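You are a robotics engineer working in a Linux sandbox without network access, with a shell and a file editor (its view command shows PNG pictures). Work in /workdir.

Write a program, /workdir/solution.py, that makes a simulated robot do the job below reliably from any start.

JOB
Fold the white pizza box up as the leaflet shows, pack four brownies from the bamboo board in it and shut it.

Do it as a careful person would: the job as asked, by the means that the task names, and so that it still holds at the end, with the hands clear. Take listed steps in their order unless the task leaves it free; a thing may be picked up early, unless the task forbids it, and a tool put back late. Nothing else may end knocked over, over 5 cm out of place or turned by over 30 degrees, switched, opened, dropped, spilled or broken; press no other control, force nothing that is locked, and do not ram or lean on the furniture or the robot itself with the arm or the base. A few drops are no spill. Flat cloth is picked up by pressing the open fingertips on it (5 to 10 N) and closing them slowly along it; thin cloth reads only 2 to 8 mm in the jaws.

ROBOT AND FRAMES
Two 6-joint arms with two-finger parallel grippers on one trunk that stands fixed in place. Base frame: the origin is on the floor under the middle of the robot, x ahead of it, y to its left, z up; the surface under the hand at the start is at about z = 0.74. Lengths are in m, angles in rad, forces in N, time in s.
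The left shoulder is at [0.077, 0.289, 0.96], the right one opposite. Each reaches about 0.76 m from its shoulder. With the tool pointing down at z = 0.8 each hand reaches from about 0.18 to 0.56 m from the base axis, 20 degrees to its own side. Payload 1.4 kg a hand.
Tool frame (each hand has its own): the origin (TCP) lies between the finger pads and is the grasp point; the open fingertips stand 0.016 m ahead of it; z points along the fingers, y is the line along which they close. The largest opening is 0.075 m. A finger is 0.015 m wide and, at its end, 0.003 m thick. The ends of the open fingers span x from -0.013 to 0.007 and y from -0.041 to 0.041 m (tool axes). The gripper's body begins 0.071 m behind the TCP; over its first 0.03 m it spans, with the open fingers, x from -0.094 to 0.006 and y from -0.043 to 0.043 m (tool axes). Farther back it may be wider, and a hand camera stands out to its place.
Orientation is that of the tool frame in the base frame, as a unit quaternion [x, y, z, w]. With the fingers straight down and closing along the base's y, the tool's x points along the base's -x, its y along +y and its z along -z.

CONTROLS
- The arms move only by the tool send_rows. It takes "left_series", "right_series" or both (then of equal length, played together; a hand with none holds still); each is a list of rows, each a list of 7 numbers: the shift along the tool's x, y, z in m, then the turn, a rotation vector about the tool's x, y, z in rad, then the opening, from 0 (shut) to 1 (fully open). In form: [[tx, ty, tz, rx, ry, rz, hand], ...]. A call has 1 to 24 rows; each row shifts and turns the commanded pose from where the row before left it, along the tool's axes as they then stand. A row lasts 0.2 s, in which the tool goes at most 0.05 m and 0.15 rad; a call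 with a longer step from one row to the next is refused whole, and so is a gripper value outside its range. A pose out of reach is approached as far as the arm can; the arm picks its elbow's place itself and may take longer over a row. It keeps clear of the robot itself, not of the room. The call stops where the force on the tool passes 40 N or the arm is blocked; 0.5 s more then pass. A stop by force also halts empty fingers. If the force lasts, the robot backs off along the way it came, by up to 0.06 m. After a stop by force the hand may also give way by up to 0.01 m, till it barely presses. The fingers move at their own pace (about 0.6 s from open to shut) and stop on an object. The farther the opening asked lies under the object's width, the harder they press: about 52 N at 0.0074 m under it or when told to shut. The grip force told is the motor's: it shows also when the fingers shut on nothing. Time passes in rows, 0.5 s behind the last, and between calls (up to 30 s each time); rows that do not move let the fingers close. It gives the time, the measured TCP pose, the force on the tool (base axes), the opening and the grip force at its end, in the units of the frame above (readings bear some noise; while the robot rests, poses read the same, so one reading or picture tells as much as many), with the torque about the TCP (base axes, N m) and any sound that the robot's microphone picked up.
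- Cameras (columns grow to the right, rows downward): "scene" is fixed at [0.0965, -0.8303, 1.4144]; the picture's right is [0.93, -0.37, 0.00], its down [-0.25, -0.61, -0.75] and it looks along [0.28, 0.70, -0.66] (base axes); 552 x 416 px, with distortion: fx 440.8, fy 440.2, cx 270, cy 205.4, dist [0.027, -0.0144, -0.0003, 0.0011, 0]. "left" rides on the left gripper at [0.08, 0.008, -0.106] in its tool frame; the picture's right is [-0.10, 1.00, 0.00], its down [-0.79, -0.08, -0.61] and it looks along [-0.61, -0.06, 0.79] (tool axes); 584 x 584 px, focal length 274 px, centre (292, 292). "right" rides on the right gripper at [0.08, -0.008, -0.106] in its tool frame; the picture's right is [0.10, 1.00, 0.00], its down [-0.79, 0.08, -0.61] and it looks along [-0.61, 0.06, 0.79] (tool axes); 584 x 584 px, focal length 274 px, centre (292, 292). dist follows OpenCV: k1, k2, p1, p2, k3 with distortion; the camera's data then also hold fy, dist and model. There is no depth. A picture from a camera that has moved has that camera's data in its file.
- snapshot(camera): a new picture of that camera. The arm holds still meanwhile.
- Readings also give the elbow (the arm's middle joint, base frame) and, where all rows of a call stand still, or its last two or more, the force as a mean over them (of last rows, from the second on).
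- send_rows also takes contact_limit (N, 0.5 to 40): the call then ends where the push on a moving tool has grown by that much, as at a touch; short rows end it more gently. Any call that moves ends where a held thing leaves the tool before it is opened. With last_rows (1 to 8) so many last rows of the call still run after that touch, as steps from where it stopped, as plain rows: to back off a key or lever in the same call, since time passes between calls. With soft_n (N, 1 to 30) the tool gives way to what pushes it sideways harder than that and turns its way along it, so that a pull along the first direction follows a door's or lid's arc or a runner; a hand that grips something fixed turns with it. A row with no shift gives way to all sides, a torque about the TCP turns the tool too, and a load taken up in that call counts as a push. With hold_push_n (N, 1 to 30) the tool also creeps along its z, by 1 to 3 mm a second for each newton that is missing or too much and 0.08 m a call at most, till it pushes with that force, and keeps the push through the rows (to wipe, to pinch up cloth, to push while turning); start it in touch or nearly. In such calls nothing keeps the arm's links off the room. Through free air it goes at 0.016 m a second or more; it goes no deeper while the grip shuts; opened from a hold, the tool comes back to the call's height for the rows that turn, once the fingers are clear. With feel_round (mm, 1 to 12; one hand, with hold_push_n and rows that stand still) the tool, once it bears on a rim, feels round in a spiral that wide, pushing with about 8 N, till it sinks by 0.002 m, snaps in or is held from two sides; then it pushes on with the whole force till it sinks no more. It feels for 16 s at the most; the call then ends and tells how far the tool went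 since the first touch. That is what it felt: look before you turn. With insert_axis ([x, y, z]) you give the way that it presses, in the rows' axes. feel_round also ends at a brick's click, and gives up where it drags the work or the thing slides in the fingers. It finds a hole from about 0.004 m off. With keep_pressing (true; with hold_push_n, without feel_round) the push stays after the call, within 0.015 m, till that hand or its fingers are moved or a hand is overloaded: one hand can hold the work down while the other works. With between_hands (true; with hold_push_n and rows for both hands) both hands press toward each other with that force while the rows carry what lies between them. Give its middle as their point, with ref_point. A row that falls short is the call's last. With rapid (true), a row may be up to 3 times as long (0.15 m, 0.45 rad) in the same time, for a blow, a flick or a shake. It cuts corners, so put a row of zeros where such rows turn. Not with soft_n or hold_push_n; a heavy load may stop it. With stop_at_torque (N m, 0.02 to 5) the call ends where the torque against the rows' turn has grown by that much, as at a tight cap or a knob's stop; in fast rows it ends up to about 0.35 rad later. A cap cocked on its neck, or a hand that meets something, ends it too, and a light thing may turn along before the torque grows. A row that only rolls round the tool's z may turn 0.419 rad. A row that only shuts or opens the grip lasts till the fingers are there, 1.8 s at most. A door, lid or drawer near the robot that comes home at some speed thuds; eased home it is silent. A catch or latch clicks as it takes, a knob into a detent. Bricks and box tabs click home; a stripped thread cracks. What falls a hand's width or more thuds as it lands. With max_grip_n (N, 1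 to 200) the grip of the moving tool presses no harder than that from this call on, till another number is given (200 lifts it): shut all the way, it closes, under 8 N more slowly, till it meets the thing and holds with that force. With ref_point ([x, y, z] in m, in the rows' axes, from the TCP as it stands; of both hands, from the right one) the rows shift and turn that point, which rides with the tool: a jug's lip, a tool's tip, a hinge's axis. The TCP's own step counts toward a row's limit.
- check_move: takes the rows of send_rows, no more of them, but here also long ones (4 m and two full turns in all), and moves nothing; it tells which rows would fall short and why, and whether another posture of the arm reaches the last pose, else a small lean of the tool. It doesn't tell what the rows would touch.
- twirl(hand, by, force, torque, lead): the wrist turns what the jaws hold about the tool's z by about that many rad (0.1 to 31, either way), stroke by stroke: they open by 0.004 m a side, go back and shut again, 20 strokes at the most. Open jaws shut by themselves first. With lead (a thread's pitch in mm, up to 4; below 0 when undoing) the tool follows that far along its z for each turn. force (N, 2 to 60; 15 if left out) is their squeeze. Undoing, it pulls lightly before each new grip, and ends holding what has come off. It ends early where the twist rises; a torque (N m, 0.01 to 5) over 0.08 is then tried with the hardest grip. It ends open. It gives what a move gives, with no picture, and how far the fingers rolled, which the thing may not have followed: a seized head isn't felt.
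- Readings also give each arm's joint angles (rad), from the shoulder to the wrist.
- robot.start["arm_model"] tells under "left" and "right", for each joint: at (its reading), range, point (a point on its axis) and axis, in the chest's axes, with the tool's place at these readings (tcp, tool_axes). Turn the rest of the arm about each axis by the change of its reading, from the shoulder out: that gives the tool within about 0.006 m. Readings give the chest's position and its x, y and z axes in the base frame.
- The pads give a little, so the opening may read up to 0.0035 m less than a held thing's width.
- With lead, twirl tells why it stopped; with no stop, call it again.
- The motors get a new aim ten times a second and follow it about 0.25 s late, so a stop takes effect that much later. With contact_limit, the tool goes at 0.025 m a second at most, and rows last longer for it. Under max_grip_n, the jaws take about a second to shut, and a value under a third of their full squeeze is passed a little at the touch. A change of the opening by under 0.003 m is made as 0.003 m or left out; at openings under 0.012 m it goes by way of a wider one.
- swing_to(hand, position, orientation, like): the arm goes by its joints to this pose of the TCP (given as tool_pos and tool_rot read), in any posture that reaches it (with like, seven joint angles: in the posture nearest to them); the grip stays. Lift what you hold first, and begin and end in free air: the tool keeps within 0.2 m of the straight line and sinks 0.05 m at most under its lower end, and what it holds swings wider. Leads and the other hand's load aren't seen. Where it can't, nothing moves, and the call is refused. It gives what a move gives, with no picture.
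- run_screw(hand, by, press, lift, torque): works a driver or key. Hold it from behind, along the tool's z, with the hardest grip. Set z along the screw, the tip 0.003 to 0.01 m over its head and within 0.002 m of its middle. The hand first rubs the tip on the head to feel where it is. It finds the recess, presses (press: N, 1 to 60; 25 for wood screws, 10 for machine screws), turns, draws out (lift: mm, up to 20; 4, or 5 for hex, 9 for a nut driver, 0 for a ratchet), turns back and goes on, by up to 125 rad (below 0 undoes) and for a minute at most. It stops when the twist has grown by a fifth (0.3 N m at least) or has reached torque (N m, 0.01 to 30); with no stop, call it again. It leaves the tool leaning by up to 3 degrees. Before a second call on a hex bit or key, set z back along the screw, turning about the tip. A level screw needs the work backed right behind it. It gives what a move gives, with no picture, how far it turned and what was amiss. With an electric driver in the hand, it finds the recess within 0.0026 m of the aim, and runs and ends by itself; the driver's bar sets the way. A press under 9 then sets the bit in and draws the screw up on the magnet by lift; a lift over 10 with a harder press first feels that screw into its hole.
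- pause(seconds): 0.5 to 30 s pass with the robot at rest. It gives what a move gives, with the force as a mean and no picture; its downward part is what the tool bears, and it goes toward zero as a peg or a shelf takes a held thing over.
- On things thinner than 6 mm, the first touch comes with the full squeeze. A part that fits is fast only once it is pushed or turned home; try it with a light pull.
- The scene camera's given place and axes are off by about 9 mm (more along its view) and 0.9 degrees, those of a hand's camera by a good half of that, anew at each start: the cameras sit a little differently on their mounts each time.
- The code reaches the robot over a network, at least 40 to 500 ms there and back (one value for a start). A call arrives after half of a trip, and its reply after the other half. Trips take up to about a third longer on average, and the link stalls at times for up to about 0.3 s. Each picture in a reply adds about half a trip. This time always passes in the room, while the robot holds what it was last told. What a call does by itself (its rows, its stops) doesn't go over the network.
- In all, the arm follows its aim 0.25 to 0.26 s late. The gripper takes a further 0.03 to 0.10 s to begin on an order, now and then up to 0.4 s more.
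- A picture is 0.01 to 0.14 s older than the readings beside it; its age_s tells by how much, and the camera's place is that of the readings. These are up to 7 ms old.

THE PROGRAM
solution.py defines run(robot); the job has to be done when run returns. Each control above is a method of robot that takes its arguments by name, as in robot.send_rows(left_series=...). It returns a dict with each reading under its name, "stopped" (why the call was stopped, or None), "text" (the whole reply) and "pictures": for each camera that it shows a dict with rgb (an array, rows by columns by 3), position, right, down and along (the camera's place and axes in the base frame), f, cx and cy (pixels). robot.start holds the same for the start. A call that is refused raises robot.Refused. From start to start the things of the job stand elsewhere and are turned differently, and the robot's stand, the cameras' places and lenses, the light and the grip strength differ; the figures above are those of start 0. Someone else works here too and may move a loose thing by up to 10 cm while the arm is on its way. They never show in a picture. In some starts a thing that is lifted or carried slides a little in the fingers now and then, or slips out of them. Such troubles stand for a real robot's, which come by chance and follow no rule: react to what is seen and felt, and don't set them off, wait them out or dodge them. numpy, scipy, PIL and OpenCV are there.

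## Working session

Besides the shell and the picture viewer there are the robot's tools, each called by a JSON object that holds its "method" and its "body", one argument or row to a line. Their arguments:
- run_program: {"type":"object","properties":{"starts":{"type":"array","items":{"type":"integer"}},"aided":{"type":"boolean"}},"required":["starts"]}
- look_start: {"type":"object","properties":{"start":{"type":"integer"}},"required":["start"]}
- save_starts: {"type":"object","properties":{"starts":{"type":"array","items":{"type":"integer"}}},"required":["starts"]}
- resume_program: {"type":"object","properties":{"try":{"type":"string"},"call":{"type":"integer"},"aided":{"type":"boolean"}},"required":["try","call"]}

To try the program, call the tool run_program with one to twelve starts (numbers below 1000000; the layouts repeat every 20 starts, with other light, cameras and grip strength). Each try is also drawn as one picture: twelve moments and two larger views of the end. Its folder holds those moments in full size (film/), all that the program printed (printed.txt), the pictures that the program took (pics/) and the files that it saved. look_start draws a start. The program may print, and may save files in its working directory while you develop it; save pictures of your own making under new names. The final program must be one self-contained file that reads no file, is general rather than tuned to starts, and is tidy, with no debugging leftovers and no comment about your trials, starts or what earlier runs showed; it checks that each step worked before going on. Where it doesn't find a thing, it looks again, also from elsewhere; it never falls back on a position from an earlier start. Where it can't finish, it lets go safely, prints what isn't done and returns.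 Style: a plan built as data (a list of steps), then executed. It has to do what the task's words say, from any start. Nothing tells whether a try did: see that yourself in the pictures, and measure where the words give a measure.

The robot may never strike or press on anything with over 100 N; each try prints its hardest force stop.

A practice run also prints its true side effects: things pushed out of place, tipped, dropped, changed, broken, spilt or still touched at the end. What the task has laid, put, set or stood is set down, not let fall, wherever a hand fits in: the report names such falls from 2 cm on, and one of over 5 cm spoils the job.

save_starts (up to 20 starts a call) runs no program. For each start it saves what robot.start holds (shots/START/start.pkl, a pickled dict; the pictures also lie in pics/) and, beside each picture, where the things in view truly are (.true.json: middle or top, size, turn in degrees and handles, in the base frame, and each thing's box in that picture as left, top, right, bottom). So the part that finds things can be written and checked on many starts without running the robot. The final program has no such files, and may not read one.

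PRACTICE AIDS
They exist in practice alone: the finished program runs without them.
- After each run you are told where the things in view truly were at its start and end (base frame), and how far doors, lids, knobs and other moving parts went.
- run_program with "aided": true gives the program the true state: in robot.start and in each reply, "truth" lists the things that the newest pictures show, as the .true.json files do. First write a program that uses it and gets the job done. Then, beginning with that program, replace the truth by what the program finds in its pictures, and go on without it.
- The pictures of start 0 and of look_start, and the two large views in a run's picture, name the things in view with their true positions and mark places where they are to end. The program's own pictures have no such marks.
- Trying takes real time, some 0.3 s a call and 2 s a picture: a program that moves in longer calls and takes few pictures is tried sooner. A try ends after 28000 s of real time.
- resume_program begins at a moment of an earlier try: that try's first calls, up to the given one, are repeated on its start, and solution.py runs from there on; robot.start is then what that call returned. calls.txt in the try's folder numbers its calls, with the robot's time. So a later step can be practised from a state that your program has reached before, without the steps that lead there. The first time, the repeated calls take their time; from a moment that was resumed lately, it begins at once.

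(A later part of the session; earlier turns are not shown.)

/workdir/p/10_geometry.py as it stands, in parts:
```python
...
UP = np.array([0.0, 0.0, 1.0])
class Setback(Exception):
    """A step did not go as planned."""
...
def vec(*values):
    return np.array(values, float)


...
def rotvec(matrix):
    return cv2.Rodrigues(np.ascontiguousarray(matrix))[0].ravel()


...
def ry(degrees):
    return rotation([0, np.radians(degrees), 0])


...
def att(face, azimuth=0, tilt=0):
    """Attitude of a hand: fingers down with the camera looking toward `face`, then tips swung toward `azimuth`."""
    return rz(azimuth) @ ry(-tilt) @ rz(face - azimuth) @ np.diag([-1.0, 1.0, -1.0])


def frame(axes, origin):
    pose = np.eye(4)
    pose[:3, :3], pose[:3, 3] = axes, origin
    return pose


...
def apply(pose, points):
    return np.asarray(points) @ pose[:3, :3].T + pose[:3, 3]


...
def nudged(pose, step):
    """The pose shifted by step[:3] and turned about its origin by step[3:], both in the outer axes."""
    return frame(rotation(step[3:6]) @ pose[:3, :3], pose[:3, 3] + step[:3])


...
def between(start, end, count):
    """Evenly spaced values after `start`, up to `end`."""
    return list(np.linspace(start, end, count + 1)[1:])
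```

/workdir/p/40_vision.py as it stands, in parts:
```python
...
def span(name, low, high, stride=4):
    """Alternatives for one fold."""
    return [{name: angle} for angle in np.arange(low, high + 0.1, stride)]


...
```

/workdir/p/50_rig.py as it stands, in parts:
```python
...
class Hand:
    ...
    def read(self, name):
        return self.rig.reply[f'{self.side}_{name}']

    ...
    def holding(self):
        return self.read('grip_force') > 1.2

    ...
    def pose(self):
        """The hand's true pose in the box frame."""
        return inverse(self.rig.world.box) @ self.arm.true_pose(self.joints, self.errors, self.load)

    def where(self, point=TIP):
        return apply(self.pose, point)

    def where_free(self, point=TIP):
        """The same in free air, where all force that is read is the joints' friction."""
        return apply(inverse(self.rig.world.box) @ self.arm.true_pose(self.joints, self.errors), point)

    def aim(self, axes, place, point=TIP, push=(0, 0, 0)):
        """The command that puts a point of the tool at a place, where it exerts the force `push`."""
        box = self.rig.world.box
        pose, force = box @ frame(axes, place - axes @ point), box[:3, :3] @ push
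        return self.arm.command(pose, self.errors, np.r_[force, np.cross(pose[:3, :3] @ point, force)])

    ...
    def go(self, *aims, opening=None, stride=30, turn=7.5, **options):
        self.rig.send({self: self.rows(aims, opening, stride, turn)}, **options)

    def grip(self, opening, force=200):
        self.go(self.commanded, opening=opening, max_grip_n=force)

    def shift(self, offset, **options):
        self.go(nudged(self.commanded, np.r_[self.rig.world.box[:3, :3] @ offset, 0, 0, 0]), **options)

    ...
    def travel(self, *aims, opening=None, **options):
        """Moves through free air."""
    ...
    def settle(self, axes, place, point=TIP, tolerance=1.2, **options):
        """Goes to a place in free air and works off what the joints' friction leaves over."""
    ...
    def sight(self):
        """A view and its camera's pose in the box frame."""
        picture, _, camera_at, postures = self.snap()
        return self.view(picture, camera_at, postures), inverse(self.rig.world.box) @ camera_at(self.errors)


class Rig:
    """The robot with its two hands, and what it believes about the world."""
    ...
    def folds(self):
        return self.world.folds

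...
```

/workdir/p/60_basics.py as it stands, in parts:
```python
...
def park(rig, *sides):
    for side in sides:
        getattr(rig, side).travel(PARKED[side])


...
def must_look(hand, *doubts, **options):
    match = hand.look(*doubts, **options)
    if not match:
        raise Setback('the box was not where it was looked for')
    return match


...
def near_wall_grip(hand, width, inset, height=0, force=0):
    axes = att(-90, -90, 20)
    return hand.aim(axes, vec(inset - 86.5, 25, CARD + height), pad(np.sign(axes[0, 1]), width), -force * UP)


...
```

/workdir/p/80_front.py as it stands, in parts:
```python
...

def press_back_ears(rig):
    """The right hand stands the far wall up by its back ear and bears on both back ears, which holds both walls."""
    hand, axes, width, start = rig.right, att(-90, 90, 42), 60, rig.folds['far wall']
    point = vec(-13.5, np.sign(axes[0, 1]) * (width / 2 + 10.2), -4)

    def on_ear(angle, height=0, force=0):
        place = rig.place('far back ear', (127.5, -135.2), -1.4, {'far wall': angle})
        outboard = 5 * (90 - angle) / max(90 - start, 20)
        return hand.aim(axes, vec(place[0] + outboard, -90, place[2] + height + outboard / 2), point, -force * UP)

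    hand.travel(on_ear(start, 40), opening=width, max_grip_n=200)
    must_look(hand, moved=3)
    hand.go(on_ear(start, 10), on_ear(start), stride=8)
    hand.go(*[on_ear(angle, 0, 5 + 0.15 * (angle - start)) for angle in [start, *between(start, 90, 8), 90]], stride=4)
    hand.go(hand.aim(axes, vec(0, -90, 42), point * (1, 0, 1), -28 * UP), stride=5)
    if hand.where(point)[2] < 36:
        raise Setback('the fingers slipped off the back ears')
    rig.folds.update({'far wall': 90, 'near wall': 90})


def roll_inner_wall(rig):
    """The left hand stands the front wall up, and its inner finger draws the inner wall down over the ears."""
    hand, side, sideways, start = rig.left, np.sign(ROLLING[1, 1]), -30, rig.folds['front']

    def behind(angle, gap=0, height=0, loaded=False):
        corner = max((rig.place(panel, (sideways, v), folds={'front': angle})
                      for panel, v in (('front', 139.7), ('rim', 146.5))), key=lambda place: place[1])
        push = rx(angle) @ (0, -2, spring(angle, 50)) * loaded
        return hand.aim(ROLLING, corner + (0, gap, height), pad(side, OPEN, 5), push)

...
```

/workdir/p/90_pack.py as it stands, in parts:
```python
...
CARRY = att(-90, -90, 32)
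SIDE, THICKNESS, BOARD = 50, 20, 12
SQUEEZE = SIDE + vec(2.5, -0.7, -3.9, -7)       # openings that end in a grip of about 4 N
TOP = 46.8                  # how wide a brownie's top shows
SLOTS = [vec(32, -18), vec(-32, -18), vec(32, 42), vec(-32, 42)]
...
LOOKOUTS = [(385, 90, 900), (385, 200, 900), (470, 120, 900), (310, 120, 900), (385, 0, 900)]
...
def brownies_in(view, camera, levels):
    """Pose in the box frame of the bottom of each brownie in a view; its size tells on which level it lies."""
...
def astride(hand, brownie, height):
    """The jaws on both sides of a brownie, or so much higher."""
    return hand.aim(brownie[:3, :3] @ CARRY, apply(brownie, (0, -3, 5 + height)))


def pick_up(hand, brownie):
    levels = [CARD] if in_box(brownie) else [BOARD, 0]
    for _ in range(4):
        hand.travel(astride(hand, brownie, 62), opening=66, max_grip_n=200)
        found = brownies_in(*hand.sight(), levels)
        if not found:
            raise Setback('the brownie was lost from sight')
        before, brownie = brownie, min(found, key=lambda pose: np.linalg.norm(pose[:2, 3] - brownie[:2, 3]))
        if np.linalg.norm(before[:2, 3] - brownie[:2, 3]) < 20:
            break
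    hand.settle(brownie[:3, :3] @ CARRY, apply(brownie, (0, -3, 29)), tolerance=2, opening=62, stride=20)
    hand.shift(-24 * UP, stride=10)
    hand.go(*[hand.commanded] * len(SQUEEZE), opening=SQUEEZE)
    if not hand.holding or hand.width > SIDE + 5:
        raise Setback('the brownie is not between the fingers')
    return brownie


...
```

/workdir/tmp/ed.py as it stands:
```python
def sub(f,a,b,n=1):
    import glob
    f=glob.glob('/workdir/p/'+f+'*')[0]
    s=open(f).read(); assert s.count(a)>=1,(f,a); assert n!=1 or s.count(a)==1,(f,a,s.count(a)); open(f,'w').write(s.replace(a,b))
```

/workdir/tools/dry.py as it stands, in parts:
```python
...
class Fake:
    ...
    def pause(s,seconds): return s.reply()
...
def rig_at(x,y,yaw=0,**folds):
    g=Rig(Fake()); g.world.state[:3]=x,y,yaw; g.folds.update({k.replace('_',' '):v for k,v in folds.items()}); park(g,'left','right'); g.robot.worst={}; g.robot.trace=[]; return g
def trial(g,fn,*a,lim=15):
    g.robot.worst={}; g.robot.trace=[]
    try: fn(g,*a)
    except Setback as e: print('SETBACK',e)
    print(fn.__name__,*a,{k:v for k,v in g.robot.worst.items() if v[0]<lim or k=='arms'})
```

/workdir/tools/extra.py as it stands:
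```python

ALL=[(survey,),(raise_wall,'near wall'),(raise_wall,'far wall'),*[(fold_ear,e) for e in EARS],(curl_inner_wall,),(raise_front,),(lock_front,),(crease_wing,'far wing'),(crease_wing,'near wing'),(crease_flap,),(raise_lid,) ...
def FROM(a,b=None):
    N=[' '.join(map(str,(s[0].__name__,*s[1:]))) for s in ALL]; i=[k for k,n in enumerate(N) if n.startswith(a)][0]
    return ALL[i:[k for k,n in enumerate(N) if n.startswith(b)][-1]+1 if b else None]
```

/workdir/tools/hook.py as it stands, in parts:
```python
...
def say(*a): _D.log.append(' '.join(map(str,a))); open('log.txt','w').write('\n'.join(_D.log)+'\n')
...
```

```bash
cd /workdir; ./lg 072_start216 "== lock_front" | sed -n 16,25p; echo; ./lg 072_start214 "== lock_front" | grep roll_in | head -6; for r in 211 216; do ./lg 072_start$r "== lock_front" | grep -E "press_bac|release_n|roll_inne" | awk '/roll_inne/{c++; if(c>4) next} /press_bac/{c=0; p++; if(p%3!=0) next} {print}' | sed -n 8,24p | sed -E 's/ e\([^)]*\)//; s/ g[0-9]+//'; echo; done | head -36
```

```text
385 roll_inne L(-34,94,50) e(-4,1,1) r(1,1,0) F(-1,7,1) w75 g0 | fr=91 rim=1
386 roll_inne L(-31,89,41) e(-1,-4,1) F(3,2,-1) w75 g0 | box=(383,-157)1
387 roll_inne L(-35,84,46) e(-5,-9,6) r(-2,1,-1) F(2,1,-2) w53 g1 | N=62 Nf=106 Fb=96 Nb=99 fr=90 box=(379,-162)3
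388 roll_inne L(-38,86,48) e(-8,-7,8) r(-2,3,-1) F(-3,12,12) w45 g0 | N=64 Nf=114 Fb=97 fr=91 rim=11 in=64 box=(379,-163)4
389 roll_inne L(-37,84,59) e(-7,-9,20) r(-2,2,-1) F(-5,9,28) w42 g0 | N=66 Nf=118 Fb=98 rim=14
 ! row 5 (left hand): the force on the tool passed its limit at 47 N (the readings are from after the stop)
390 roll_inne L(-35,72,60) e(-5,-21,38) r(-4,1,-1) F(-3,4,12) w31 g0 | F=87 N=68 Ff=119 Nf=121 Fb=93 fr=92 rim=7 in=75
PRINT Could not lock_front: row 5 (left hand): the force on the tool passed its limit at 47 N (the readings are from after the sto
393 grip:let_go L(-34,59,61) e(1,1,-5) F(0,0,4) w40 g0 | F=88 N=69 Ff=107 Nf=122 fr=91 rim=6 in=77 box=(379,-164)4
394 let_go L(-54,64,140) e(-19,6,74) r(1,0,0) F(-1,2,-2) w40 g0 | F=90 N=55 Nf=94 fr=54 rim=3 in=79

365 roll_inne L(-29,128,43) e(1,-1,1) F(-1,2,0) w75 g0
366 roll_inne L(-32,94,50) e(-2,1,0) r(0,1,0) F(0,6,2) w75 g1 | Ff=90 fr=90
367 roll_inne L(-31,90,40) e(-1,-3,0) F(3,2,-1) w75 g1 | Fb=90 Nb=88
368 roll_inne L(-34,85,44) e(-4,-8,4) r(-1,1,-1) F(0,2,-1) w52 g2 | Fb=92 Nb=91 bk=1 box=(379,-162)2t1
369 roll_inne L(-36,89,39) e(-6,-4,-1) r(-1,2,0) F(-1,6,-1) w46 g2 | Fb=93 Nb=92 rim=4 in=86 bk=0 box=(379,-163)2
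370 roll_inne L(-35,87,37) e(-5,-6,-2) r(-1,2,0) F(-2,5,2) w43 g2 | rim=7 in=109
405 press_bac R(3,-88,46) r(2,-4,2) F(-2,0,30) w59 | Fb=87
406 release_n L(-77,25,7) F(-2,2,0) w24 | N=71 Fb=88
407 release_n L(-77,22,88) r(-1,0,0) F(3,-5,-1) w24 | N=53 box=(391,-163)-1
410 roll_inne L(-30,126,44) F(-2,3,0) w75
411 roll_inne L(-33,93,49) r(0,1,0) F(-2,6,1) w75 | Nf=115 fr=91 rim=5 in=67 bk=1 box=(390,-163)0t1
412 roll_inne L(-31,88,41) r(-1,0,0) F(2,3,0) w75 | Fb=90 bk=0 box=(389,-165)1
413 roll_inne L(-35,84,45) r(-2,1,-1) F(-1,1,0) w52 | Fb=92 fr=90 bk=1 box=(386,-168)3t1
444 press_bac R(3,-88,46) r(1,-4,2) F(-3,-2,30) w59 | Fb=87
445 release_n L(-77,24,7) F(-1,1,0) w25 | N=72 Fb=88
446 release_n L(-77,26,86) F(0,-2,-1) w25 | N=53
449 roll_inne L(-31,128,43) F(-2,4,0) w75 | box=(391,-160)0
450 roll_inne L(-33,94,47) r(0,1,0) F(-1,6,0) w75 | Nf=116 Fb=89 fr=91 rim=5 in=66 box=(390,-161)0t1
451 roll_inne L(-31,88,41) r(-1,0,-1) F(2,0,-2) w75 | Fb=90 box=(389,-162)1
452 roll_inne L(-35,84,44) r(-2,1,-1) F(-1,2,-1) w52 | Fb=93 fr=90 bk=1 box=(386,-165)3t1
483 press_bac R(2,-88,47) r(2,-4,3) F(-2,0,30) w59 | N=88 Fb=89
484 release_n L(-78,26,6) F(0,0,-1) w24 | N=70
485 release_n L(-78,26,87) F(0,0,0) w24 | N=53

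418 press_bac R(3,-88,45) r(2,-4,2) F(-4,-1,30) w60 | Fb=90
419 release_n L(-76,25,7) F(-2,0,-1) w24 | N=71 box=(384,-153)1
420 release_n L(-77,24,86) F(2,-3,0) w24 | N=55
423 roll_inne L(-29,126,45) F(-1,2,0) w75
424 roll_inne L(-34,95,48) r(0,1,0) F(-1,8,1) w75 | Nf=115 Fb=91 fr=91 rim=2 in=70 box=(383,-154)1
425 roll_inne L(-34,87,41) r(-1,1,-1) F(1,3,0) w75 | Nf=114 Fb=92 box=(382,-156)2
426 roll_inne L(-37,84,45) r(-2,1,-1) F(1,2,0) w52 | Fb=95 fr=90 in=69 box=(380,-160)4
457 press_bac R(3,-87,45) r(1,-4,2) F(-3,-2,30) w60 | Fb=90
458 release_n L(-77,25,8) F(-2,2,1) w24 | N=71
459 release_n L(-78,26,85) F(0,0,-1) w24 | N=55 box=(384,-153)1
462 roll_inne L(-30,126,46) F(-1,3,0) w75
463 roll_inne L(-37,94,47) r(0,1,0) F(-1,7,-1) w75 | Nf=116 Fb=92 fr=91 rim=4 in=69 box=(382,-155)2
464 roll_inne L(-33,88,41) r(-1,0,-1) F(2,1,-2) w75 | box=(382,-156)2
465 roll_inne L(-36,85,44) r(-2,1,-1) F(1,3,-2) w52 | Fb=95 fr=90 in=68 box=(380,-159)4
496 press_bac R(4,-89,46) r(2,-4,2) F(-3,-1,30) w60 | Fb=90
497 release_n L(-77,26,7) F(-3,3,1) w24 | N=72
498 release_n L(-77,25,86) F(0,0,-1) w24 | N=55
```

```bash
cd /workdir; cat > tmp/ap.py <<'E'
exec(open('/workdir/tmp/ed.py').read())
s=open('/workdir/p/80_front.py').read()
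a=s.index('def press_back_ears'); b=s.index('def roll_inner_wall')
new='''def press_back_ears(rig):
    """The right hand stands the far wall up by its back ear and bears on both back ears, which holds both walls."""
    hand, axes, width, start = rig.right, att(-90, 90, 42), 74, rig.folds['far wall']
    point = vec(-13.5, np.sign(axes[0, 1]) * (width / 2 + 10.2), -4)

    def on_ear(angle, height=0, force=0):
        """The hand rolls as the wall rises, so that its other finger ends above the near ear."""
        place = rig.place('far back ear', (127.5, -135.2), -1.4, {'far wall': angle})
        left = (90 - angle) / max(90 - start, 20)
        return hand.aim(ry(9 * (1 - left)) @ axes, vec(place[0] + 5 * left, -90, place[2] + height + 2.5 * left), point,
                        -force * UP)

    hand.travel(on_ear(start, 40), opening=width, max_grip_n=200)
    must_look(hand, moved=3)
    hand.go(on_ear(start, 10), on_ear(start), stride=8)
    hand.go(*[on_ear(angle, 0, 5 + 0.15 * (angle - start)) for angle in [start, *between(start, 90, 8), 90]], stride=4)
    roll = 2
    for _ in range(2):                      # the roll that the hand takes on is the one that loads both ears alike
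        hand.go(hand.aim(ry(roll) @ axes, vec(-7, -90, 44), point * (1, 0, 1), -28 * UP), stride=5, turn=3)
        roll = np.degrees(rotvec(hand.pose[:3, :3] @ axes.T)[1])
    if hand.where(point)[2] < 36 or roll < -4:
        raise Setback('the fingers slipped off the back ears')
    rig.folds.update({'far wall': 90, 'near wall': 90})


'''
open('/workdir/p/80_front.py','w').write(s[:a]+new+s[b:])
sub('80','''    must_look(hand, moved=3)
    hand.go(behind(start, 6), behind(start), stride=12)
''','''    must_look(hand, span('near wall', 50, 90, 5), moved=3)
    if rig.folds['near wall'] < 75:
        raise Setback('the near wall has not stayed upright')
    hand.go(behind(start, 6), behind(start), stride=12)
''')
E
python3 tmp/ap.py
cat >> tools/extra.py <<'E'
def grip_test(rig):
    hand=rig.left; park(rig,'right'); Rig.send=_send0
    hand.travel(frame(CARRY,LOOKOUTS[0]),opening=68)
    B=[p for p in brownies_in(*hand.sight(),[BOARD]) if p[1,3]>95]
    rd=lambda:f"{hand.width:.1f}/{hand.read('grip_force'):.1f}"
    for rnd,(final,lim) in enumerate(((46,200),(45,200),(44.5,3))):
        for b in B:
            hand.travel(astride(hand,b,62),opening=66,max_grip_n=200)
            b=min(brownies_in(*hand.sight(),[BOARD]),key=lambda p:np.linalg.norm(p[:2,3]-b[:2,3]))
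            hand.settle(b[:3,:3]@CARRY,apply(b,(0,-3,29)),tolerance=2,opening=62,stride=20); hand.shift(-24*UP,stride=10)
            o=[f'z{hand.where_free()[2]:.0f}']
            for w in ((final+6.2,final+3.1,final) if lim>100 else (final+8,final)): hand.grip(w,lim); o.append(rd())
            rig.pause(1); o.append(rd()+' |')
            hand.go(astride(hand,b,12),stride=8); o.append(rd())
            hand.go(astride(hand,b,40),astride(hand,nudged(b,vec(0,-60,0,0,0,0)),40),astride(hand,b,25),stride=25); o.append(rd())
            hand.settle(b[:3,:3]@CARRY,apply(b,(0,-3,30)),tolerance=2,stride=15); hand.shift(-26*UP,stride=8); o.append(rd())
            hand.grip(56); hand.go(astride(hand,b,62),stride=20); say('G',final,lim,*o)
E
./b "(survey,),(grip_test,)"; cat > tmp/t11.py <<'E'
exec(open('tools/dry.py').read())
g=rig_at(380,-155,0,far_wall=52,near_wall=88,far_back_ear=92,near_back_ear=98,far_front_ear=92,near_front_ear=92,front=50,rim=10,inner=60)
g.left.travel(near_wall_grip(g.left,3,1.4,0,8))
trial(g,press_back_ears,lim=25)
E
python3 tmp/t11.py
```

```text
press_back_ears {'joint r': (16, 'press_back_ears:81', '(-11,6,103,72,87,-14)'), 'arms': (39, 'press_back_ears:81', (37, 13))}
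```

{"method": "run_program", "body": {
  "starts": [207,208,200],
  "aided": true
}}

```text
start 207: the program ran to its end; ended at 206 s after 128 calls; force stops 0; side effects: none; picture: runs/073_start207/film.png
truly, at the start (base frame, m): white pizza box middle [0.381, -0.199, 0.741], turned 174.0 degrees; brownie middle [0.335, 0.166, 0.762], turned -81.0 degrees; white pizza box inside top [0.38, -0.201, 0.743], turned 174.0 degrees; brownie middle [0.427, 0.087, 0.762], turned -83.0 degrees; brownie middle [0.341, 0.081, 0.762], turned -88.0 degrees; brownie middle [0.42, 0.173, 0.762], turned -90.0 degrees; white pizza box right front ear middle [0.282, -0.072, 0.741], turned to -0.0 degrees (shut 90.0, open 0.0); bamboo board middle [0.381, 0.127, 0.746], turned -85.0 degrees; white pizza box front wall middle [0.392, -0.084, 0.741], turned to -0.0 degrees (shut 90.0, open 0.0); white pizza box wall top middle [0.395, -0.057, 0.741], turned to -0.0 degrees (shut 90.0, open 0.0); white pizza box inner wall middle [0.397, -0.03, 0.741], turned to 0.0 degrees (shut 90.0, open 0.0); white pizza box right side middle [0.27, -0.189, 0.741], turned to 0.0 degrees (shut 90.0, open 0.0); white pizza box left front ear middle [0.502, -0.093, 0.741], turned to -0.0 degrees (shut 90.0, open 0.0); white pizza box left side middle [0.491, -0.21, 0.741], turned to 0.0 degrees (shut 90.0, open 0.0); white pizza box right back ear middle [0.259, -0.303, 0.741], turned to 0.0 degrees (shut 90.0, open 0.0); white pizza box back wall middle [0.369, -0.315, 0.741], turned to -0.0 degrees (shut 90.0, open 0.0)
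truly, at the end (base frame, m): white pizza box middle [0.381, -0.199, 0.741], turned 174.0 degrees; brownie middle [0.34, 0.078, 0.762], turned -88.0 degrees; white pizza box inside top [0.38, -0.201, 0.743], turned 174.0 degrees; brownie middle [0.399, 0.107, 0.762], turned -82.0 degrees; brownie middle [0.335, 0.166, 0.762], turned -81.0 degrees; brownie middle [0.42, 0.173, 0.762], turned -90.0 degrees; bamboo board middle [0.381, 0.127, 0.746], turned -85.0 degrees; white pizza box inner wall middle [0.397, -0.03, 0.741], turned to 0.0 degrees (shut 90.0, open 0.0); white pizza box wall top middle [0.395, -0.057, 0.741], turned to -0.0 degrees (shut 90.0, open 0.0); white pizza box front wall middle [0.392, -0.084, 0.741], turned to -0.0 degrees (shut 90.0, open 0.0); white pizza box right front ear middle [0.282, -0.072, 0.741], turned to -0.0 degrees (shut 90.0, open 0.0); white pizza box right back ear middle [0.259, -0.303, 0.741], turned to 0.0 degrees (shut 90.0, open 0.0); white pizza box right lid wing middle [0.258, -0.418, 0.741], turned to 0.0 degrees (shut 90.0, open 0.0); white pizza box back wall middle [0.369, -0.315, 0.741], turned to -0.0 degrees (shut 90.0, open 0.0); white pizza box lid middle [0.358, -0.425, 0.741], turned to 0.0 degrees (shut 90.0, open 0.0); white pizza box left front ear middle [0.502, -0.093, 0.741], turned to -0.0 degrees (shut 90.0, open 0.0)
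truly, parts that move: white pizza box right front ear turns from 90 (shut) to 0 (open) degrees: -0 at the start, -0 to -0 on the way, -0 at the end; white pizza box front wall turns from 90 (shut) to 0 (open) degrees: -0 at the start, -0 to -0 on the way, -0 at the end; white pizza box wall top turns from 90 (shut) to 0 (open) degrees: -0 at the start, -0 to -0 on the way, -0 at the end; white pizza box inner wall turns from 90 (shut) to 0 (open) degrees: 0 at the start, 0 to 0 on the way, 0 at the end; white pizza box right side turns from 90 (shut) to 0 (open) degrees: 0 at the start, 0 to 0 on the way, 0 at the end; white pizza box left front ear turns from 90 (shut) to 0 (open) degrees: -0 at the start, -0 to -0 on the way, -0 at the end; white pizza box left side turns from 90 (shut) to 0 (open) degrees: 0 at the start, 0 to 0 on the way, 0 at the end; white pizza box right back ear turns from 90 (shut) to 0 (open) degrees: 0 at the start, 0 to 0 on the way, 0 at the end

start 208: the program ran to its end; ended at 157 s after 122 calls; force stops 0; side effects: none; picture: runs/073_start208/film.png
truly, at the start (base frame, m): white pizza box middle [0.376, -0.173, 0.741], turned -176.0 degrees; brownie middle [0.345, 0.077, 0.762], turned -82.0 degrees; white pizza box inside top [0.376, -0.175, 0.743], turned -176.0 degrees; brownie middle [0.415, 0.176, 0.762], turned -84.0 degrees; brownie middle [0.331, 0.161, 0.762], turned -75.0 degrees; brownie middle [0.43, 0.091, 0.762], turned -77.0 degrees; bamboo board middle [0.381, 0.126, 0.746], turned -79.0 degrees; white pizza box right side middle [0.266, -0.181, 0.741], turned to 0.0 degrees (shut 90.0, open 0.0); white pizza box front wall middle [0.368, -0.058, 0.741], turned to -0.0 degrees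 (shut 90.0, open 0.0); white pizza box right front ear middle [0.258, -0.064, 0.741], turned to -0.0 degrees (shut 90.0, open 0.0); white pizza box wall top middle [0.366, -0.031, 0.741], turned to -0.0 degrees (shut 90.0, open 0.0); white pizza box inner wall middle [0.364, -0.004, 0.741], turned to 0.0 degrees (shut 90.0, open 0.0); white pizza box left side middle [0.487, -0.166, 0.741], turned to 0.0 degrees (shut 90.0, open 0.0); white pizza box right back ear middle [0.274, -0.296, 0.741], turned to 0.0 degrees (shut 90.0, open 0.0); white pizza box left front ear middle [0.478, -0.048, 0.741], turned to -0.0 degrees (shut 90.0, open 0.0); white pizza box back wall middle [0.384, -0.289, 0.741], turned to -0.0 degrees (shut 90.0, open 0.0)
truly, at the end (base frame, m): white pizza box middle [0.376, -0.173, 0.741], turned -176.0 degrees; brownie middle [0.345, 0.083, 0.762], turned -83.0 degrees; white pizza box inside top [0.376, -0.175, 0.743], turned -176.0 degrees; brownie middle [0.428, 0.092, 0.762], turned -79.0 degrees; brownie middle [0.331, 0.161, 0.762], turned -75.0 degrees; brownie middle [0.415, 0.176, 0.762], turned -84.0 degrees; bamboo board middle [0.381, 0.126, 0.746], turned -79.0 degrees; white pizza box inner wall middle [0.364, -0.004, 0.741], turned to 0.0 degrees (shut 90.0, open 0.0); white pizza box wall top middle [0.366, -0.031, 0.741], turned to -0.0 degrees (shut 90.0, open 0.0); white pizza box left front ear middle [0.478, -0.048, 0.741], turned to -0.0 degrees (shut 90.0, open 0.0); white pizza box front wall middle [0.368, -0.058, 0.741], turned to -0.0 degrees (shut 90.0, open 0.0); white pizza box right lid wing middle [0.292, -0.41, 0.741], turned to 0.0 degrees (shut 90.0, open 0.0); white pizza box right back ear middle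 [0.274, -0.296, 0.741], turned to 0.0 degrees (shut 90.0, open 0.0); white pizza box right front ear middle [0.258, -0.064, 0.741], turned to -0.0 degrees (shut 90.0, open 0.0); white pizza box lid middle [0.392, -0.399, 0.741], turned to 0.0 degrees (shut 90.0, open 0.0); white pizza box back wall middle [0.384, -0.289, 0.741], turned to -0.0 degrees (shut 90.0, open 0.0)
truly, parts that move: white pizza box right side turns from 90 (shut) to 0 (open) degrees: 0 at the start, 0 to 0 on the way, 0 at the end; white pizza box front wall turns from 90 (shut) to 0 (open) degrees: -0 at the start, -0 to -0 on the way, -0 at the end; white pizza box right front ear turns from 90 (shut) to 0 (open) degrees: -0 at the start, -0 to -0 on the way, -0 at the end; white pizza box wall top turns from 90 (shut) to 0 (open) degrees: -0 at the start, -0 to -0 on the way, -0 at the end; white pizza box inner wall turns from 90 (shut) to 0 (open) degrees: 0 at the start, 0 to 0 on the way, 0 at the end; white pizza box left side turns from 90 (shut) to 0 (open) degrees: 0 at the start, 0 to 0 on the way, 0 at the end; white pizza box right back ear turns from 90 (shut) to 0 (open) degrees: 0 at the start, 0 to 0 on the way, 0 at the end; white pizza box left front ear turns from 90 (shut) to 0 (open) degrees: -0 at the start, -0 to -0 on the way, -0 at the end

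start 200: the program ran to its end; ended at 161 s after 129 calls; force stops 0; side effects: none; picture: runs/073_start200/film.png
truly, at the start (base frame, m): white pizza box middle [0.397, -0.187, 0.741], turned 178.0 degrees; brownie middle [0.341, 0.063, 0.762], turned -86.0 degrees; white pizza box inside top [0.397, -0.188, 0.743], turned 178.0 degrees; brownie middle [0.426, 0.071, 0.762], turned -81.0 degrees; brownie middle [0.417, 0.157, 0.762], turned -88.0 degrees; brownie middle [0.333, 0.148, 0.762], turned -79.0 degrees; bamboo board middle [0.38, 0.11, 0.746], turned -83.0 degrees; white pizza box right front ear middle [0.291, -0.065, 0.741], turned to -0.0 degrees (shut 90.0, open 0.0); white pizza box right side middle [0.286, -0.182, 0.741], turned to 0.0 degrees (shut 90.0, open 0.0); white pizza box front wall middle [0.402, -0.071, 0.741], turned to -0.0 degrees (shut 90.0, open 0.0); white pizza box wall top middle [0.403, -0.044, 0.741], turned to -0.0 degrees (shut 90.0, open 0.0); white pizza box inner wall middle [0.404, -0.017, 0.741], turned to 0.0 degrees (shut 90.0, open 0.0); white pizza box right back ear middle [0.282, -0.297, 0.741], turned to 0.0 degrees (shut 90.0, open 0.0); white pizza box left front ear middle [0.512, -0.074, 0.741], turned to -0.0 degrees (shut 90.0, open 0.0); white pizza box back wall middle [0.392, -0.302, 0.741], turned to -0.0 degrees (shut 90.0, open 0.0); white pizza box left side middle [0.507, -0.191, 0.741], turned to 0.0 degrees (shut 90.0, open 0.0)
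truly, at the end (base frame, m): white pizza box middle [0.397, -0.187, 0.741], turned 178.0 degrees; brownie middle [0.341, 0.063, 0.762], turned -85.0 degrees; white pizza box inside top [0.397, -0.188, 0.743], turned 178.0 degrees; brownie middle [0.432, 0.074, 0.762], turned -83.0 degrees; brownie middle [0.417, 0.157, 0.762], turned -88.0 degrees; brownie middle [0.333, 0.148, 0.762], turned -79.0 degrees; bamboo board middle [0.38, 0.11, 0.746], turned -83.0 degrees; white pizza box inner wall middle [0.404, -0.017, 0.741], turned to 0.0 degrees (shut 90.0, open 0.0); white pizza box wall top middle [0.403, -0.044, 0.741], turned to -0.0 degrees (shut 90.0, open 0.0); white pizza box front wall middle [0.402, -0.071, 0.741], turned to -0.0 degrees (shut 90.0, open 0.0); white pizza box left front ear middle [0.512, -0.074, 0.741], turned to -0.0 degrees (shut 90.0, open 0.0); white pizza box right front ear middle [0.291, -0.065, 0.741], turned to -0.0 degrees (shut 90.0, open 0.0); white pizza box right lid wing middle [0.287, -0.412, 0.741], turned to 0.0 degrees (shut 90.0, open 0.0); white pizza box right back ear middle [0.282, -0.297, 0.741], turned to 0.0 degrees (shut 90.0, open 0.0); white pizza box lid middle [0.387, -0.413, 0.741], turned to 0.0 degrees (shut 90.0, open 0.0); white pizza box back wall middle [0.392, -0.302, 0.741], turned to -0.0 degrees (shut 90.0, open 0.0)
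truly, parts that move: white pizza box right front ear turns from 90 (shut) to 0 (open) degrees: -0 at the start, -0 to -0 on the way, -0 at the end; white pizza box right side turns from 90 (shut) to 0 (open) degrees: 0 at the start, 0 to 0 on the way, 0 at the end; white pizza box front wall turns from 90 (shut) to 0 (open) degrees: -0 at the start, -0 to -0 on the way, -0 at the end; white pizza box wall top turns from 90 (shut) to 0 (open) degrees: -0 at the start, -0 to -0 on the way, -0 at the end; white pizza box inner wall turns from 90 (shut) to 0 (open) degrees: 0 at the start, 0 to 0 on the way, 0 at the end; white pizza box right back ear turns from 90 (shut) to 0 (open) degrees: 0 at the start, 0 to 0 on the way, 0 at the end; white pizza box left front ear turns from 90 (shut) to 0 (open) degrees: -0 at the start, -0 to -0 on the way, -0 at the end; white pizza box back wall turns from 90 (shut) to 0 (open) degrees: -0 at the start, -0 to -0 on the way, -0 at the end
```

```bash
cd /workdir; grep -hE "^G |!|PRINT|Trace" runs/073_*/log.txt | cut -c1-120; cat runs/073_start207/calls.txt | sed -n 44,50p | cut -c1-200
```

```text
   ! stopped in row 1 (left hand): the held thing left the tool; the commanded pose is now the measured one
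G 46 200 z18 52.2/0.1 49.3/1.7 45.8/2.7 45.8/2.4 | 45.8/2.6 45.8/2.0 45.8/3.2
G 46 200 z18 51.8/0.0 49.0/1.0 46.5/2.4 46.5/2.3 | 46.5/2.2 46.5/2.0 46.5/2.4
G 45 200 z18 51.4/0.1 46.9/2.1 43.0/6.2 45.1/0.0 | 45.1/1.2 45.1/1.2 45.1/1.5
   ! stopped in row 1 (left hand): the held thing left the tool; the commanded pose is now the measured one
G 45 200 z17 51.1/0.2 47.9/0.2 44.8/3.6 44.8/2.9 | 44.8/2.8 44.8/3.7 44.8/3.3
   ! stopped in row 2 (left hand): the held thing left the tool; the commanded pose is now the measured one
G 44.5 3 z16 51.8/0.0 44.1/9.5 44.4/1.1 | 44.4/1.0 44.4/1.8 44.4/1.8
G 44.5 3 z18 51.4/0.0 45.5/2.8 45.1/3.2 | 45.1/2.9 45.1/3.3 45.5/2.9
G 46 200 z17 52.0/0.0 49.3/0.8 45.0/3.3 45.0/3.8 | 44.7/3.8 45.0/3.4 45.0/3.7
G 46 200 z19 51.7/0.0 49.3/1.3 45.0/3.3 45.0/3.7 | 45.0/3.5 45.0/3.1 45.0/3.5
G 45 200 z18 51.0/0.1 48.3/0.3 44.0/4.4 44.0/4.6 | 44.0/4.4 44.0/4.8 44.0/4.8
G 45 200 z17 51.0/0.0 48.3/0.6 44.2/4.5 44.2/4.3 | 44.2/4.4 44.2/4.9 44.2/4.4
   ! stopped in row 1 (left hand): the held thing left the tool; the commanded pose is now the measured one
   ! stopped in row 1 (left hand): the held thing left the tool; the commanded pose is now the measured one
G 44.5 3 z18 53.2/0.1 44.7/3.6 44.5/2.6 | 44.5/2.5 44.5/3.0 44.5/3.0
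G 44.5 3 z18 50.5/0.0 44.7/4.1 44.5/3.4 | 44.5/3.9 44.5/3.7 44.5/3.7
G 46 200 z18 51.8/0.1 49.0/0.5 44.6/2.9 44.6/3.2 | 44.6/2.5 44.6/3.2 44.6/3.4
G 46 200 z18 52.6/0.0 49.0/0.7 45.4/1.9 45.4/2.9 | 45.4/2.6 45.4/2.5 45.4/2.7
G 45 200 z18 51.1/0.1 46.8/1.1 44.6/3.3 44.6/3.3 | 44.6/3.5 44.6/3.1 44.3/2.9
   ! stopped in row 1 (left hand): the held thing left the tool; the commanded pose is now the measured one
G 45 200 z18 51.5/0.1 47.2/1.4 43.9/3.6 43.9/4.2 | 43.9/4.0 43.9/4.1 43.9/3.6
G 44.5 3 z17 51.8/0.1 45.4/1.7 45.4/2.1 | 45.4/2.2 45.4/2.6 45.7/2.5
G 44.5 3 z18 52.6/0.0 45.4/2.8 45.4/2.8 | 45.4/2.8 45.4/2.6 45.4/2.8
44 83.9 s pause
45 85.2 s send_rows
46 87.7 s send_rows
47 88.8 s send_rows
48 90.5 s send_rows
49 91.8 s send_rows
50 93.6 s send_rows
```

```bash
cd /workdir; python3 - <<'E'
s=open('tools/extra.py').read()
s=s.replace("((46,200),(45,200),(44.5,3))","((46,200),(45.5,200))*5").replace("((final+6.2,final+3.1,final) if lim>100 else (final+8,final))","(54,final)").replace("o=[f'z{hand.where_free()[2]:.0f}']","o=[]").replace("say('G',final,lim,*o)","say('G',final,*o[1:])").replace("rig.pause(1); o.append(rd()+' |')","pass")
open('tools/extra.py','w').write(s)
E
./b "(survey,),(grip_test,)"
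```

```text
(no output)
```

{"method": "run_program", "body": {
  "starts": [207,208],
  "aided": true
}}

```text
start 207: the program ran to its end; ended at 468 s after 320 calls; force stops 0; side effects: none; picture: runs/074_start207/film.png
truly, at the start (base frame, m): white pizza box middle [0.381, -0.199, 0.741], turned 174.0 degrees; brownie middle [0.335, 0.166, 0.762], turned -81.0 degrees; white pizza box inside top [0.38, -0.201, 0.743], turned 174.0 degrees; brownie middle [0.427, 0.087, 0.762], turned -83.0 degrees; brownie middle [0.341, 0.081, 0.762], turned -88.0 degrees; brownie middle [0.42, 0.173, 0.762], turned -90.0 degrees; white pizza box right front ear middle [0.282, -0.072, 0.741], turned to -0.0 degrees (shut 90.0, open 0.0); bamboo board middle [0.381, 0.127, 0.746], turned -85.0 degrees; white pizza box front wall middle [0.392, -0.084, 0.741], turned to -0.0 degrees (shut 90.0, open 0.0); white pizza box wall top middle [0.395, -0.057, 0.741], turned to -0.0 degrees (shut 90.0, open 0.0); white pizza box inner wall middle [0.397, -0.03, 0.741], turned to 0.0 degrees (shut 90.0, open 0.0); white pizza box right side middle [0.27, -0.189, 0.741], turned to 0.0 degrees (shut 90.0, open 0.0); white pizza box left front ear middle [0.502, -0.093, 0.741], turned to -0.0 degrees (shut 90.0, open 0.0); white pizza box left side middle [0.491, -0.21, 0.741], turned to 0.0 degrees (shut 90.0, open 0.0); white pizza box right back ear middle [0.259, -0.303, 0.741], turned to 0.0 degrees (shut 90.0, open 0.0); white pizza box back wall middle [0.369, -0.315, 0.741], turned to -0.0 degrees (shut 90.0, open 0.0)
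truly, at the end (base frame, m): white pizza box middle [0.381, -0.199, 0.741], turned 174.0 degrees; brownie middle [0.336, 0.088, 0.762], turned -92.0 degrees; white pizza box inside top [0.38, -0.201, 0.743], turned 174.0 degrees; brownie middle [0.428, 0.097, 0.762], turned -82.0 degrees; brownie middle [0.335, 0.166, 0.762], turned -81.0 degrees; brownie middle [0.42, 0.172, 0.762], turned -90.0 degrees; bamboo board middle [0.381, 0.127, 0.746], turned -85.0 degrees; white pizza box inner wall middle [0.397, -0.03, 0.741], turned to 0.0 degrees (shut 90.0, open 0.0); white pizza box wall top middle [0.395, -0.057, 0.741], turned to -0.0 degrees (shut 90.0, open 0.0); white pizza box front wall middle [0.392, -0.084, 0.741], turned to -0.0 degrees (shut 90.0, open 0.0); white pizza box left front ear middle [0.502, -0.093, 0.741], turned to -0.0 degrees (shut 90.0, open 0.0); white pizza box right back ear middle [0.259, -0.303, 0.741], turned to 0.0 degrees (shut 90.0, open 0.0); white pizza box right lid wing middle [0.258, -0.418, 0.741], turned to 0.0 degrees (shut 90.0, open 0.0); white pizza box right front ear middle [0.282, -0.072, 0.741], turned to -0.0 degrees (shut 90.0, open 0.0); white pizza box back wall middle [0.369, -0.315, 0.741], turned to -0.0 degrees (shut 90.0, open 0.0); white pizza box lid middle [0.358, -0.425, 0.741], turned to 0.0 degrees (shut 90.0, open 0.0)
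truly, parts that move: white pizza box right front ear turns from 90 (shut) to 0 (open) degrees: -0 at the start, -0 to -0 on the way, -0 at the end; white pizza box front wall turns from 90 (shut) to 0 (open) degrees: -0 at the start, -0 to -0 on the way, -0 at the end; white pizza box wall top turns from 90 (shut) to 0 (open) degrees: -0 at the start, -0 to -0 on the way, -0 at the end; white pizza box inner wall turns from 90 (shut) to 0 (open) degrees: 0 at the start, 0 to 0 on the way, 0 at the end; white pizza box right side turns from 90 (shut) to 0 (open) degrees: 0 at the start, 0 to 0 on the way, 0 at the end; white pizza box left front ear turns from 90 (shut) to 0 (open) degrees: -0 at the start, -0 to -0 on the way, -0 at the end; white pizza box left side turns from 90 (shut) to 0 (open) degrees: 0 at the start, 0 to 0 on the way, 0 at the end; white pizza box right back ear turns from 90 (shut) to 0 (open) degrees: 0 at the start, 0 to 0 on the way, 0 at the end

start 208: the program ran to its end; ended at 358 s after 313 calls; force stops 0; side effects: none; picture: runs/074_start208/film.png
truly, at the start (base frame, m): white pizza box middle [0.376, -0.173, 0.741], turned -176.0 degrees; brownie middle [0.345, 0.077, 0.762], turned -82.0 degrees; white pizza box inside top [0.376, -0.175, 0.743], turned -176.0 degrees; brownie middle [0.415, 0.176, 0.762], turned -84.0 degrees; brownie middle [0.331, 0.161, 0.762], turned -75.0 degrees; brownie middle [0.43, 0.091, 0.762], turned -77.0 degrees; bamboo board middle [0.381, 0.126, 0.746], turned -79.0 degrees; white pizza box right side middle [0.266, -0.181, 0.741], turned to 0.0 degrees (shut 90.0, open 0.0); white pizza box front wall middle [0.368, -0.058, 0.741], turned to -0.0 degrees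 (shut 90.0, open 0.0); white pizza box right front ear middle [0.258, -0.064, 0.741], turned to -0.0 degrees (shut 90.0, open 0.0); white pizza box wall top middle [0.366, -0.031, 0.741], turned to -0.0 degrees (shut 90.0, open 0.0); white pizza box inner wall middle [0.364, -0.004, 0.741], turned to 0.0 degrees (shut 90.0, open 0.0); white pizza box left side middle [0.487, -0.166, 0.741], turned to 0.0 degrees (shut 90.0, open 0.0); white pizza box right back ear middle [0.274, -0.296, 0.741], turned to 0.0 degrees (shut 90.0, open 0.0); white pizza box left front ear middle [0.478, -0.048, 0.741], turned to -0.0 degrees (shut 90.0, open 0.0); white pizza box back wall middle [0.384, -0.289, 0.741], turned to -0.0 degrees (shut 90.0, open 0.0)
truly, at the end (base frame, m): white pizza box middle [0.376, -0.173, 0.741], turned -176.0 degrees; brownie middle [0.343, 0.089, 0.762], turned -83.0 degrees; white pizza box inside top [0.376, -0.175, 0.743], turned -176.0 degrees; brownie middle [0.426, 0.101, 0.762], turned -80.0 degrees; brownie middle [0.332, 0.161, 0.762], turned -75.0 degrees; brownie middle [0.415, 0.175, 0.762], turned -84.0 degrees; bamboo board middle [0.381, 0.126, 0.746], turned -79.0 degrees; white pizza box inner wall middle [0.364, -0.004, 0.741], turned to 0.0 degrees (shut 90.0, open 0.0); white pizza box wall top middle [0.366, -0.031, 0.741], turned to -0.0 degrees (shut 90.0, open 0.0); white pizza box left front ear middle [0.478, -0.048, 0.741], turned to -0.0 degrees (shut 90.0, open 0.0); white pizza box front wall middle [0.368, -0.058, 0.741], turned to -0.0 degrees (shut 90.0, open 0.0); white pizza box right lid wing middle [0.292, -0.41, 0.741], turned to 0.0 degrees (shut 90.0, open 0.0); white pizza box right back ear middle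 [0.274, -0.296, 0.741], turned to 0.0 degrees (shut 90.0, open 0.0); white pizza box lid middle [0.392, -0.399, 0.741], turned to 0.0 degrees (shut 90.0, open 0.0); white pizza box right front ear middle [0.258, -0.064, 0.741], turned to -0.0 degrees (shut 90.0, open 0.0); white pizza box back wall middle [0.384, -0.289, 0.741], turned to -0.0 degrees (shut 90.0, open 0.0)
truly, parts that move: white pizza box right side turns from 90 (shut) to 0 (open) degrees: 0 at the start, 0 to 0 on the way, 0 at the end; white pizza box front wall turns from 90 (shut) to 0 (open) degrees: -0 at the start, -0 to -0 on the way, -0 at the end; white pizza box right front ear turns from 90 (shut) to 0 (open) degrees: -0 at the start, -0 to -0 on the way, -0 at the end; white pizza box wall top turns from 90 (shut) to 0 (open) degrees: -0 at the start, -0 to -0 on the way, -0 at the end; white pizza box inner wall turns from 90 (shut) to 0 (open) degrees: 0 at the start, 0 to 0 on the way, 0 at the end; white pizza box left side turns from 90 (shut) to 0 (open) degrees: 0 at the start, 0 to 0 on the way, 0 at the end; white pizza box right back ear turns from 90 (shut) to 0 (open) degrees: 0 at the start, 0 to 0 on the way, 0 at the end; white pizza box left front ear turns from 90 (shut) to 0 (open) degrees: -0 at the start, -0 to -0 on the way, -0 at the end
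```

```bash
cd /workdir; grep -hE "^G |!|PRINT|Trace" runs/074_*/log.txt | sed 's/   ! stopped in row/!/; s/ (left hand).*//' | cut -c1-120 | paste - -
```

```text
G 46 46.5/2.1 46.5/2.0 46.5/2.4 46.5/2.4	! 1
G 46 45.0/3.6 45.0/3.6 45.0/2.5 45.0/3.6	! 1
G 45.5 45.0/3.5 45.0/2.7 45.0/3.7 45.0/3.7	! 1
G 45.5 45.5/2.8 45.5/2.7 45.5/2.6 45.5/2.9	! 2
G 46 46.0/3.2 46.0/2.3 46.0/2.7 46.0/2.1	! 1
G 46 44.7/3.3 44.7/3.1 44.7/3.3 44.7/3.9	! 1
G 45.5 44.7/3.9 44.7/3.4 44.7/4.0 44.7/3.6	! 1
G 45.5 44.5/3.5 44.5/4.5 44.5/3.8 44.5/3.6	! 1
G 46 46.0/2.5 46.0/2.2 46.0/3.1 46.0/2.8	! 1
G 46 46.5/2.2 46.0/2.4 45.7/1.6 46.0/1.8	! 1
G 45.5 45.0/3.9 45.0/3.9 45.0/3.4 45.0/3.7	G 45.5 44.5/2.6 44.5/2.5 44.5/2.3 44.5/2.7
! 1	G 46 45.0/3.6 45.0/2.9 45.0/2.9 45.0/3.4
G 46 46.5/16.2 46.0/1.4 46.0/1.1 46.0/1.0	! 1
G 45.5 45.5/3.2 45.5/3.2 45.5/2.7 45.5/2.8	! 1
G 45.5 44.2/3.0 44.2/2.9 44.2/3.0 44.2/2.8	! 1
G 46 45.5/3.3 45.2/2.9 45.2/3.3 45.2/3.4	G 46 45.0/1.9 45.0/1.9 45.0/2.2 45.0/2.5
! 1	G 45.5 45.7/2.5 45.7/2.8 45.7/2.2 45.7/2.9
! 1	G 45.5 44.5/3.4 44.5/2.7 44.5/3.1 44.5/3.0
! 1	G 46 44.6/3.3 44.6/3.3 44.6/3.1 44.6/3.0
! 1	G 46 46.1/2.1 46.1/2.0 46.1/2.2 46.1/2.2
! 1	G 45.5 45.4/2.4 45.4/2.2 45.4/2.7 45.4/2.2
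G 45.5 46.1/2.4 46.1/2.4 46.1/2.4 46.1/2.9	G 46 46.4/3.0 46.4/2.8 46.1/1.7 46.4/3.1
! 1	G 46 45.4/2.2 45.4/1.8 45.4/2.1 45.7/2.0
! 1	G 45.5 45.0/2.9 45.0/2.6 45.0/3.1 45.0/2.9
! 1	G 45.5 43.9/3.8 43.9/3.1 43.9/3.8 43.9/3.4
G 46 46.4/2.1 46.4/1.6 46.4/1.8 46.4/2.6	G 46 45.4/2.9 45.4/2.2 45.4/2.7 45.4/2.7
! 1	! 1
G 45.5 45.7/2.4 45.7/1.9 45.7/2.3 45.7/3.0	! 1
G 45.5 43.9/3.7 43.9/4.1 43.9/3.6 43.9/4.3	G 46 44.6/2.7 44.6/3.9 44.6/3.2 44.6/3.2
! 1	G 46 46.1/2.0 46.1/2.6 46.1/2.0 46.1/1.8
! 1	G 45.5 44.6/3.0 44.6/3.4 44.6/3.5 44.6/3.1
! 1	G 45.5 45.0/2.3 45.0/2.3 45.0/2.5 45.0/2.5
! 1	G 46 45.4/2.7 45.4/2.7 45.4/3.0 45.4/2.4
! 1	G 46 44.6/3.0 44.6/3.0 44.6/3.0 44.6/3.3
! 1	G 45.5 43.9/3.5 43.9/3.7 43.9/3.4 43.9/3.9
! 1	G 45.5 44.3/3.9 44.3/2.7 44.3/3.2 44.3/3.5
```

```bash
cd /workdir; cat > tmp/ap.py <<'E'
exec(open('/workdir/tmp/ed.py').read())
sub('90','''SQUEEZE = SIDE + vec(2.5, -0.7, -3.9, -7)       # openings that end in a grip of about 4 N
''','')
sub('90','''    hand.go(*[hand.commanded] * len(SQUEEZE), opening=SQUEEZE)
''','''    hand.grip(SIDE + 4)
    hand.grip(SIDE - 4.5)                   # about 3 N; the jaws would overshoot a shorter step
    hand.rig.pause(0.5)
''')
sub('50',"self.read('grip_force') > 1.2","self.read('grip_force') > 0.6")
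E
python3 tmp/ap.py; ./b "*FROM('lock_front','lock_front')" 072_211:lock_front 072_216:lock_front
```

```text
resume 072_start211 353
resume 072_start216 366
```

{"method": "resume_program", "body": {
  "try": "072_start211",
  "call": 353,
  "aided": true
}}

```text
start 211: the program ran to its end; ended at 743 s after 52 calls; force stops 0; side effects: none; picture: runs/075_start211/film.png
truly, at the start (base frame, m): white pizza box middle [0.388, -0.208, 0.741], turned -176.0 degrees; brownie middle [0.431, 0.174, 0.762], turned -89.0 degrees; white pizza box inside top [0.388, -0.21, 0.743], turned -176.0 degrees; brownie middle [0.354, 0.081, 0.762], turned -87.0 degrees; brownie middle [0.347, 0.166, 0.762], turned -80.0 degrees; brownie middle [0.44, 0.089, 0.762], turned -82.0 degrees; bamboo board middle [0.393, 0.128, 0.746], turned -84.0 degrees; white pizza box right front ear middle [0.269, -0.099, 0.741], turned to -0.0 degrees (shut 90.0, open 0.0); white pizza box right side middle [0.278, -0.216, 0.741], turned to 0.0 degrees (shut 90.0, open 0.0); white pizza box front wall middle [0.379, -0.092, 0.741], turned to -0.0 degrees (shut 90.0, open 0.0); white pizza box wall top middle [0.377, -0.065, 0.741], turned to -0.0 degrees (shut 90.0, open 0.0); white pizza box inner wall middle [0.375, -0.038, 0.741], turned to 0.0 degrees (shut 90.0, open 0.0); white pizza box right back ear middle [0.287, -0.331, 0.741], turned to 0.0 degrees (shut 90.0, open 0.0); white pizza box left front ear middle [0.489, -0.082, 0.741], turned to -0.0 degrees (shut 90.0, open 0.0); white pizza box back wall middle [0.397, -0.323, 0.741], turned to -0.0 degrees (shut 90.0, open 0.0); white pizza box left side middle [0.498, -0.199, 0.741], turned to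 0.0 degrees (shut 90.0, open 0.0)
truly, at the end (base frame, m): white pizza box middle [0.389, -0.164, 0.742], turned -180.0 degrees; brownie middle [0.431, 0.174, 0.762], turned -89.0 degrees; white pizza box inside top [0.389, -0.166, 0.743], turned -180.0 degrees; brownie middle [0.354, 0.081, 0.762], turned -87.0 degrees; brownie middle [0.347, 0.166, 0.762], turned -80.0 degrees; brownie middle [0.44, 0.089, 0.762], turned -82.0 degrees; bamboo board middle [0.393, 0.128, 0.746], turned -84.0 degrees; white pizza box right lid wing middle [0.289, -0.394, 0.742], turned to 0.3 degrees (shut 90.0, open 0.0); white pizza box right back ear middle [0.328, -0.247, 0.766], turned to 100.3 degrees (shut 90.0, open 0.0); white pizza box lid middle [0.389, -0.39, 0.741], turned to 0.0 degrees (shut 90.0, open 0.0); white pizza box back wall middle [0.389, -0.28, 0.742], turned to -0.0 degrees (shut 90.0, open 0.0); white pizza box left back ear middle [0.449, -0.252, 0.766], turned to 90.3 degrees (shut 90.0, open 0.0); white pizza box lid flap middle [0.39, -0.496, 0.742], turned to 0.0 degrees (shut 90.0, open 0.0); white pizza box right side middle [0.302, -0.164, 0.766], turned to 88.7 degrees (shut 90.0, open 0.0); white pizza box left lid wing middle [0.49, -0.393, 0.742], turned to 0.3 degrees (shut 90.0, open 0.0); white pizza box wall top middle [0.388, -0.075, 0.79], turned to 79.7 degrees (shut 90.0, open 0.0)
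truly, parts that move: white pizza box right front ear turns from 90 (shut) to 0 (open) degrees: -0 at the start, -0 to 172 on the way, 89.6 at the end; white pizza box right side turns from 90 (shut) to 0 (open) degrees: 0 at the start, 0 to 103.6 on the way, 88.7 at the end; white pizza box front wall turns from 90 (shut) to 0 (open) degrees: -0 at the start, -0.1 to 106.8 on the way, 89.5 at the end; white pizza box wall top turns from 90 (shut) to 0 (open) degrees: -0 at the start, -0 to 81.6 on the way, 79.7 at the end; white pizza box inner wall turns from 90 (shut) to 0 (open) degrees: 0 at the start, 0 to 150.1 on the way, 99.3 at the end; white pizza box right back ear turns from 90 (shut) to 0 (open) degrees: 0 at the start, 0 to 172 on the way, 100.3 at the end; white pizza box left front ear turns from 90 (shut) to 0 (open) degrees: -0 at the start, -0 to 172 on the way, 89.6 at the end; white pizza box back wall turns from 90 (shut) to 0 (open) degrees: -0 at the start, -0.3 to 0.8 on the way, -0 at the end
```

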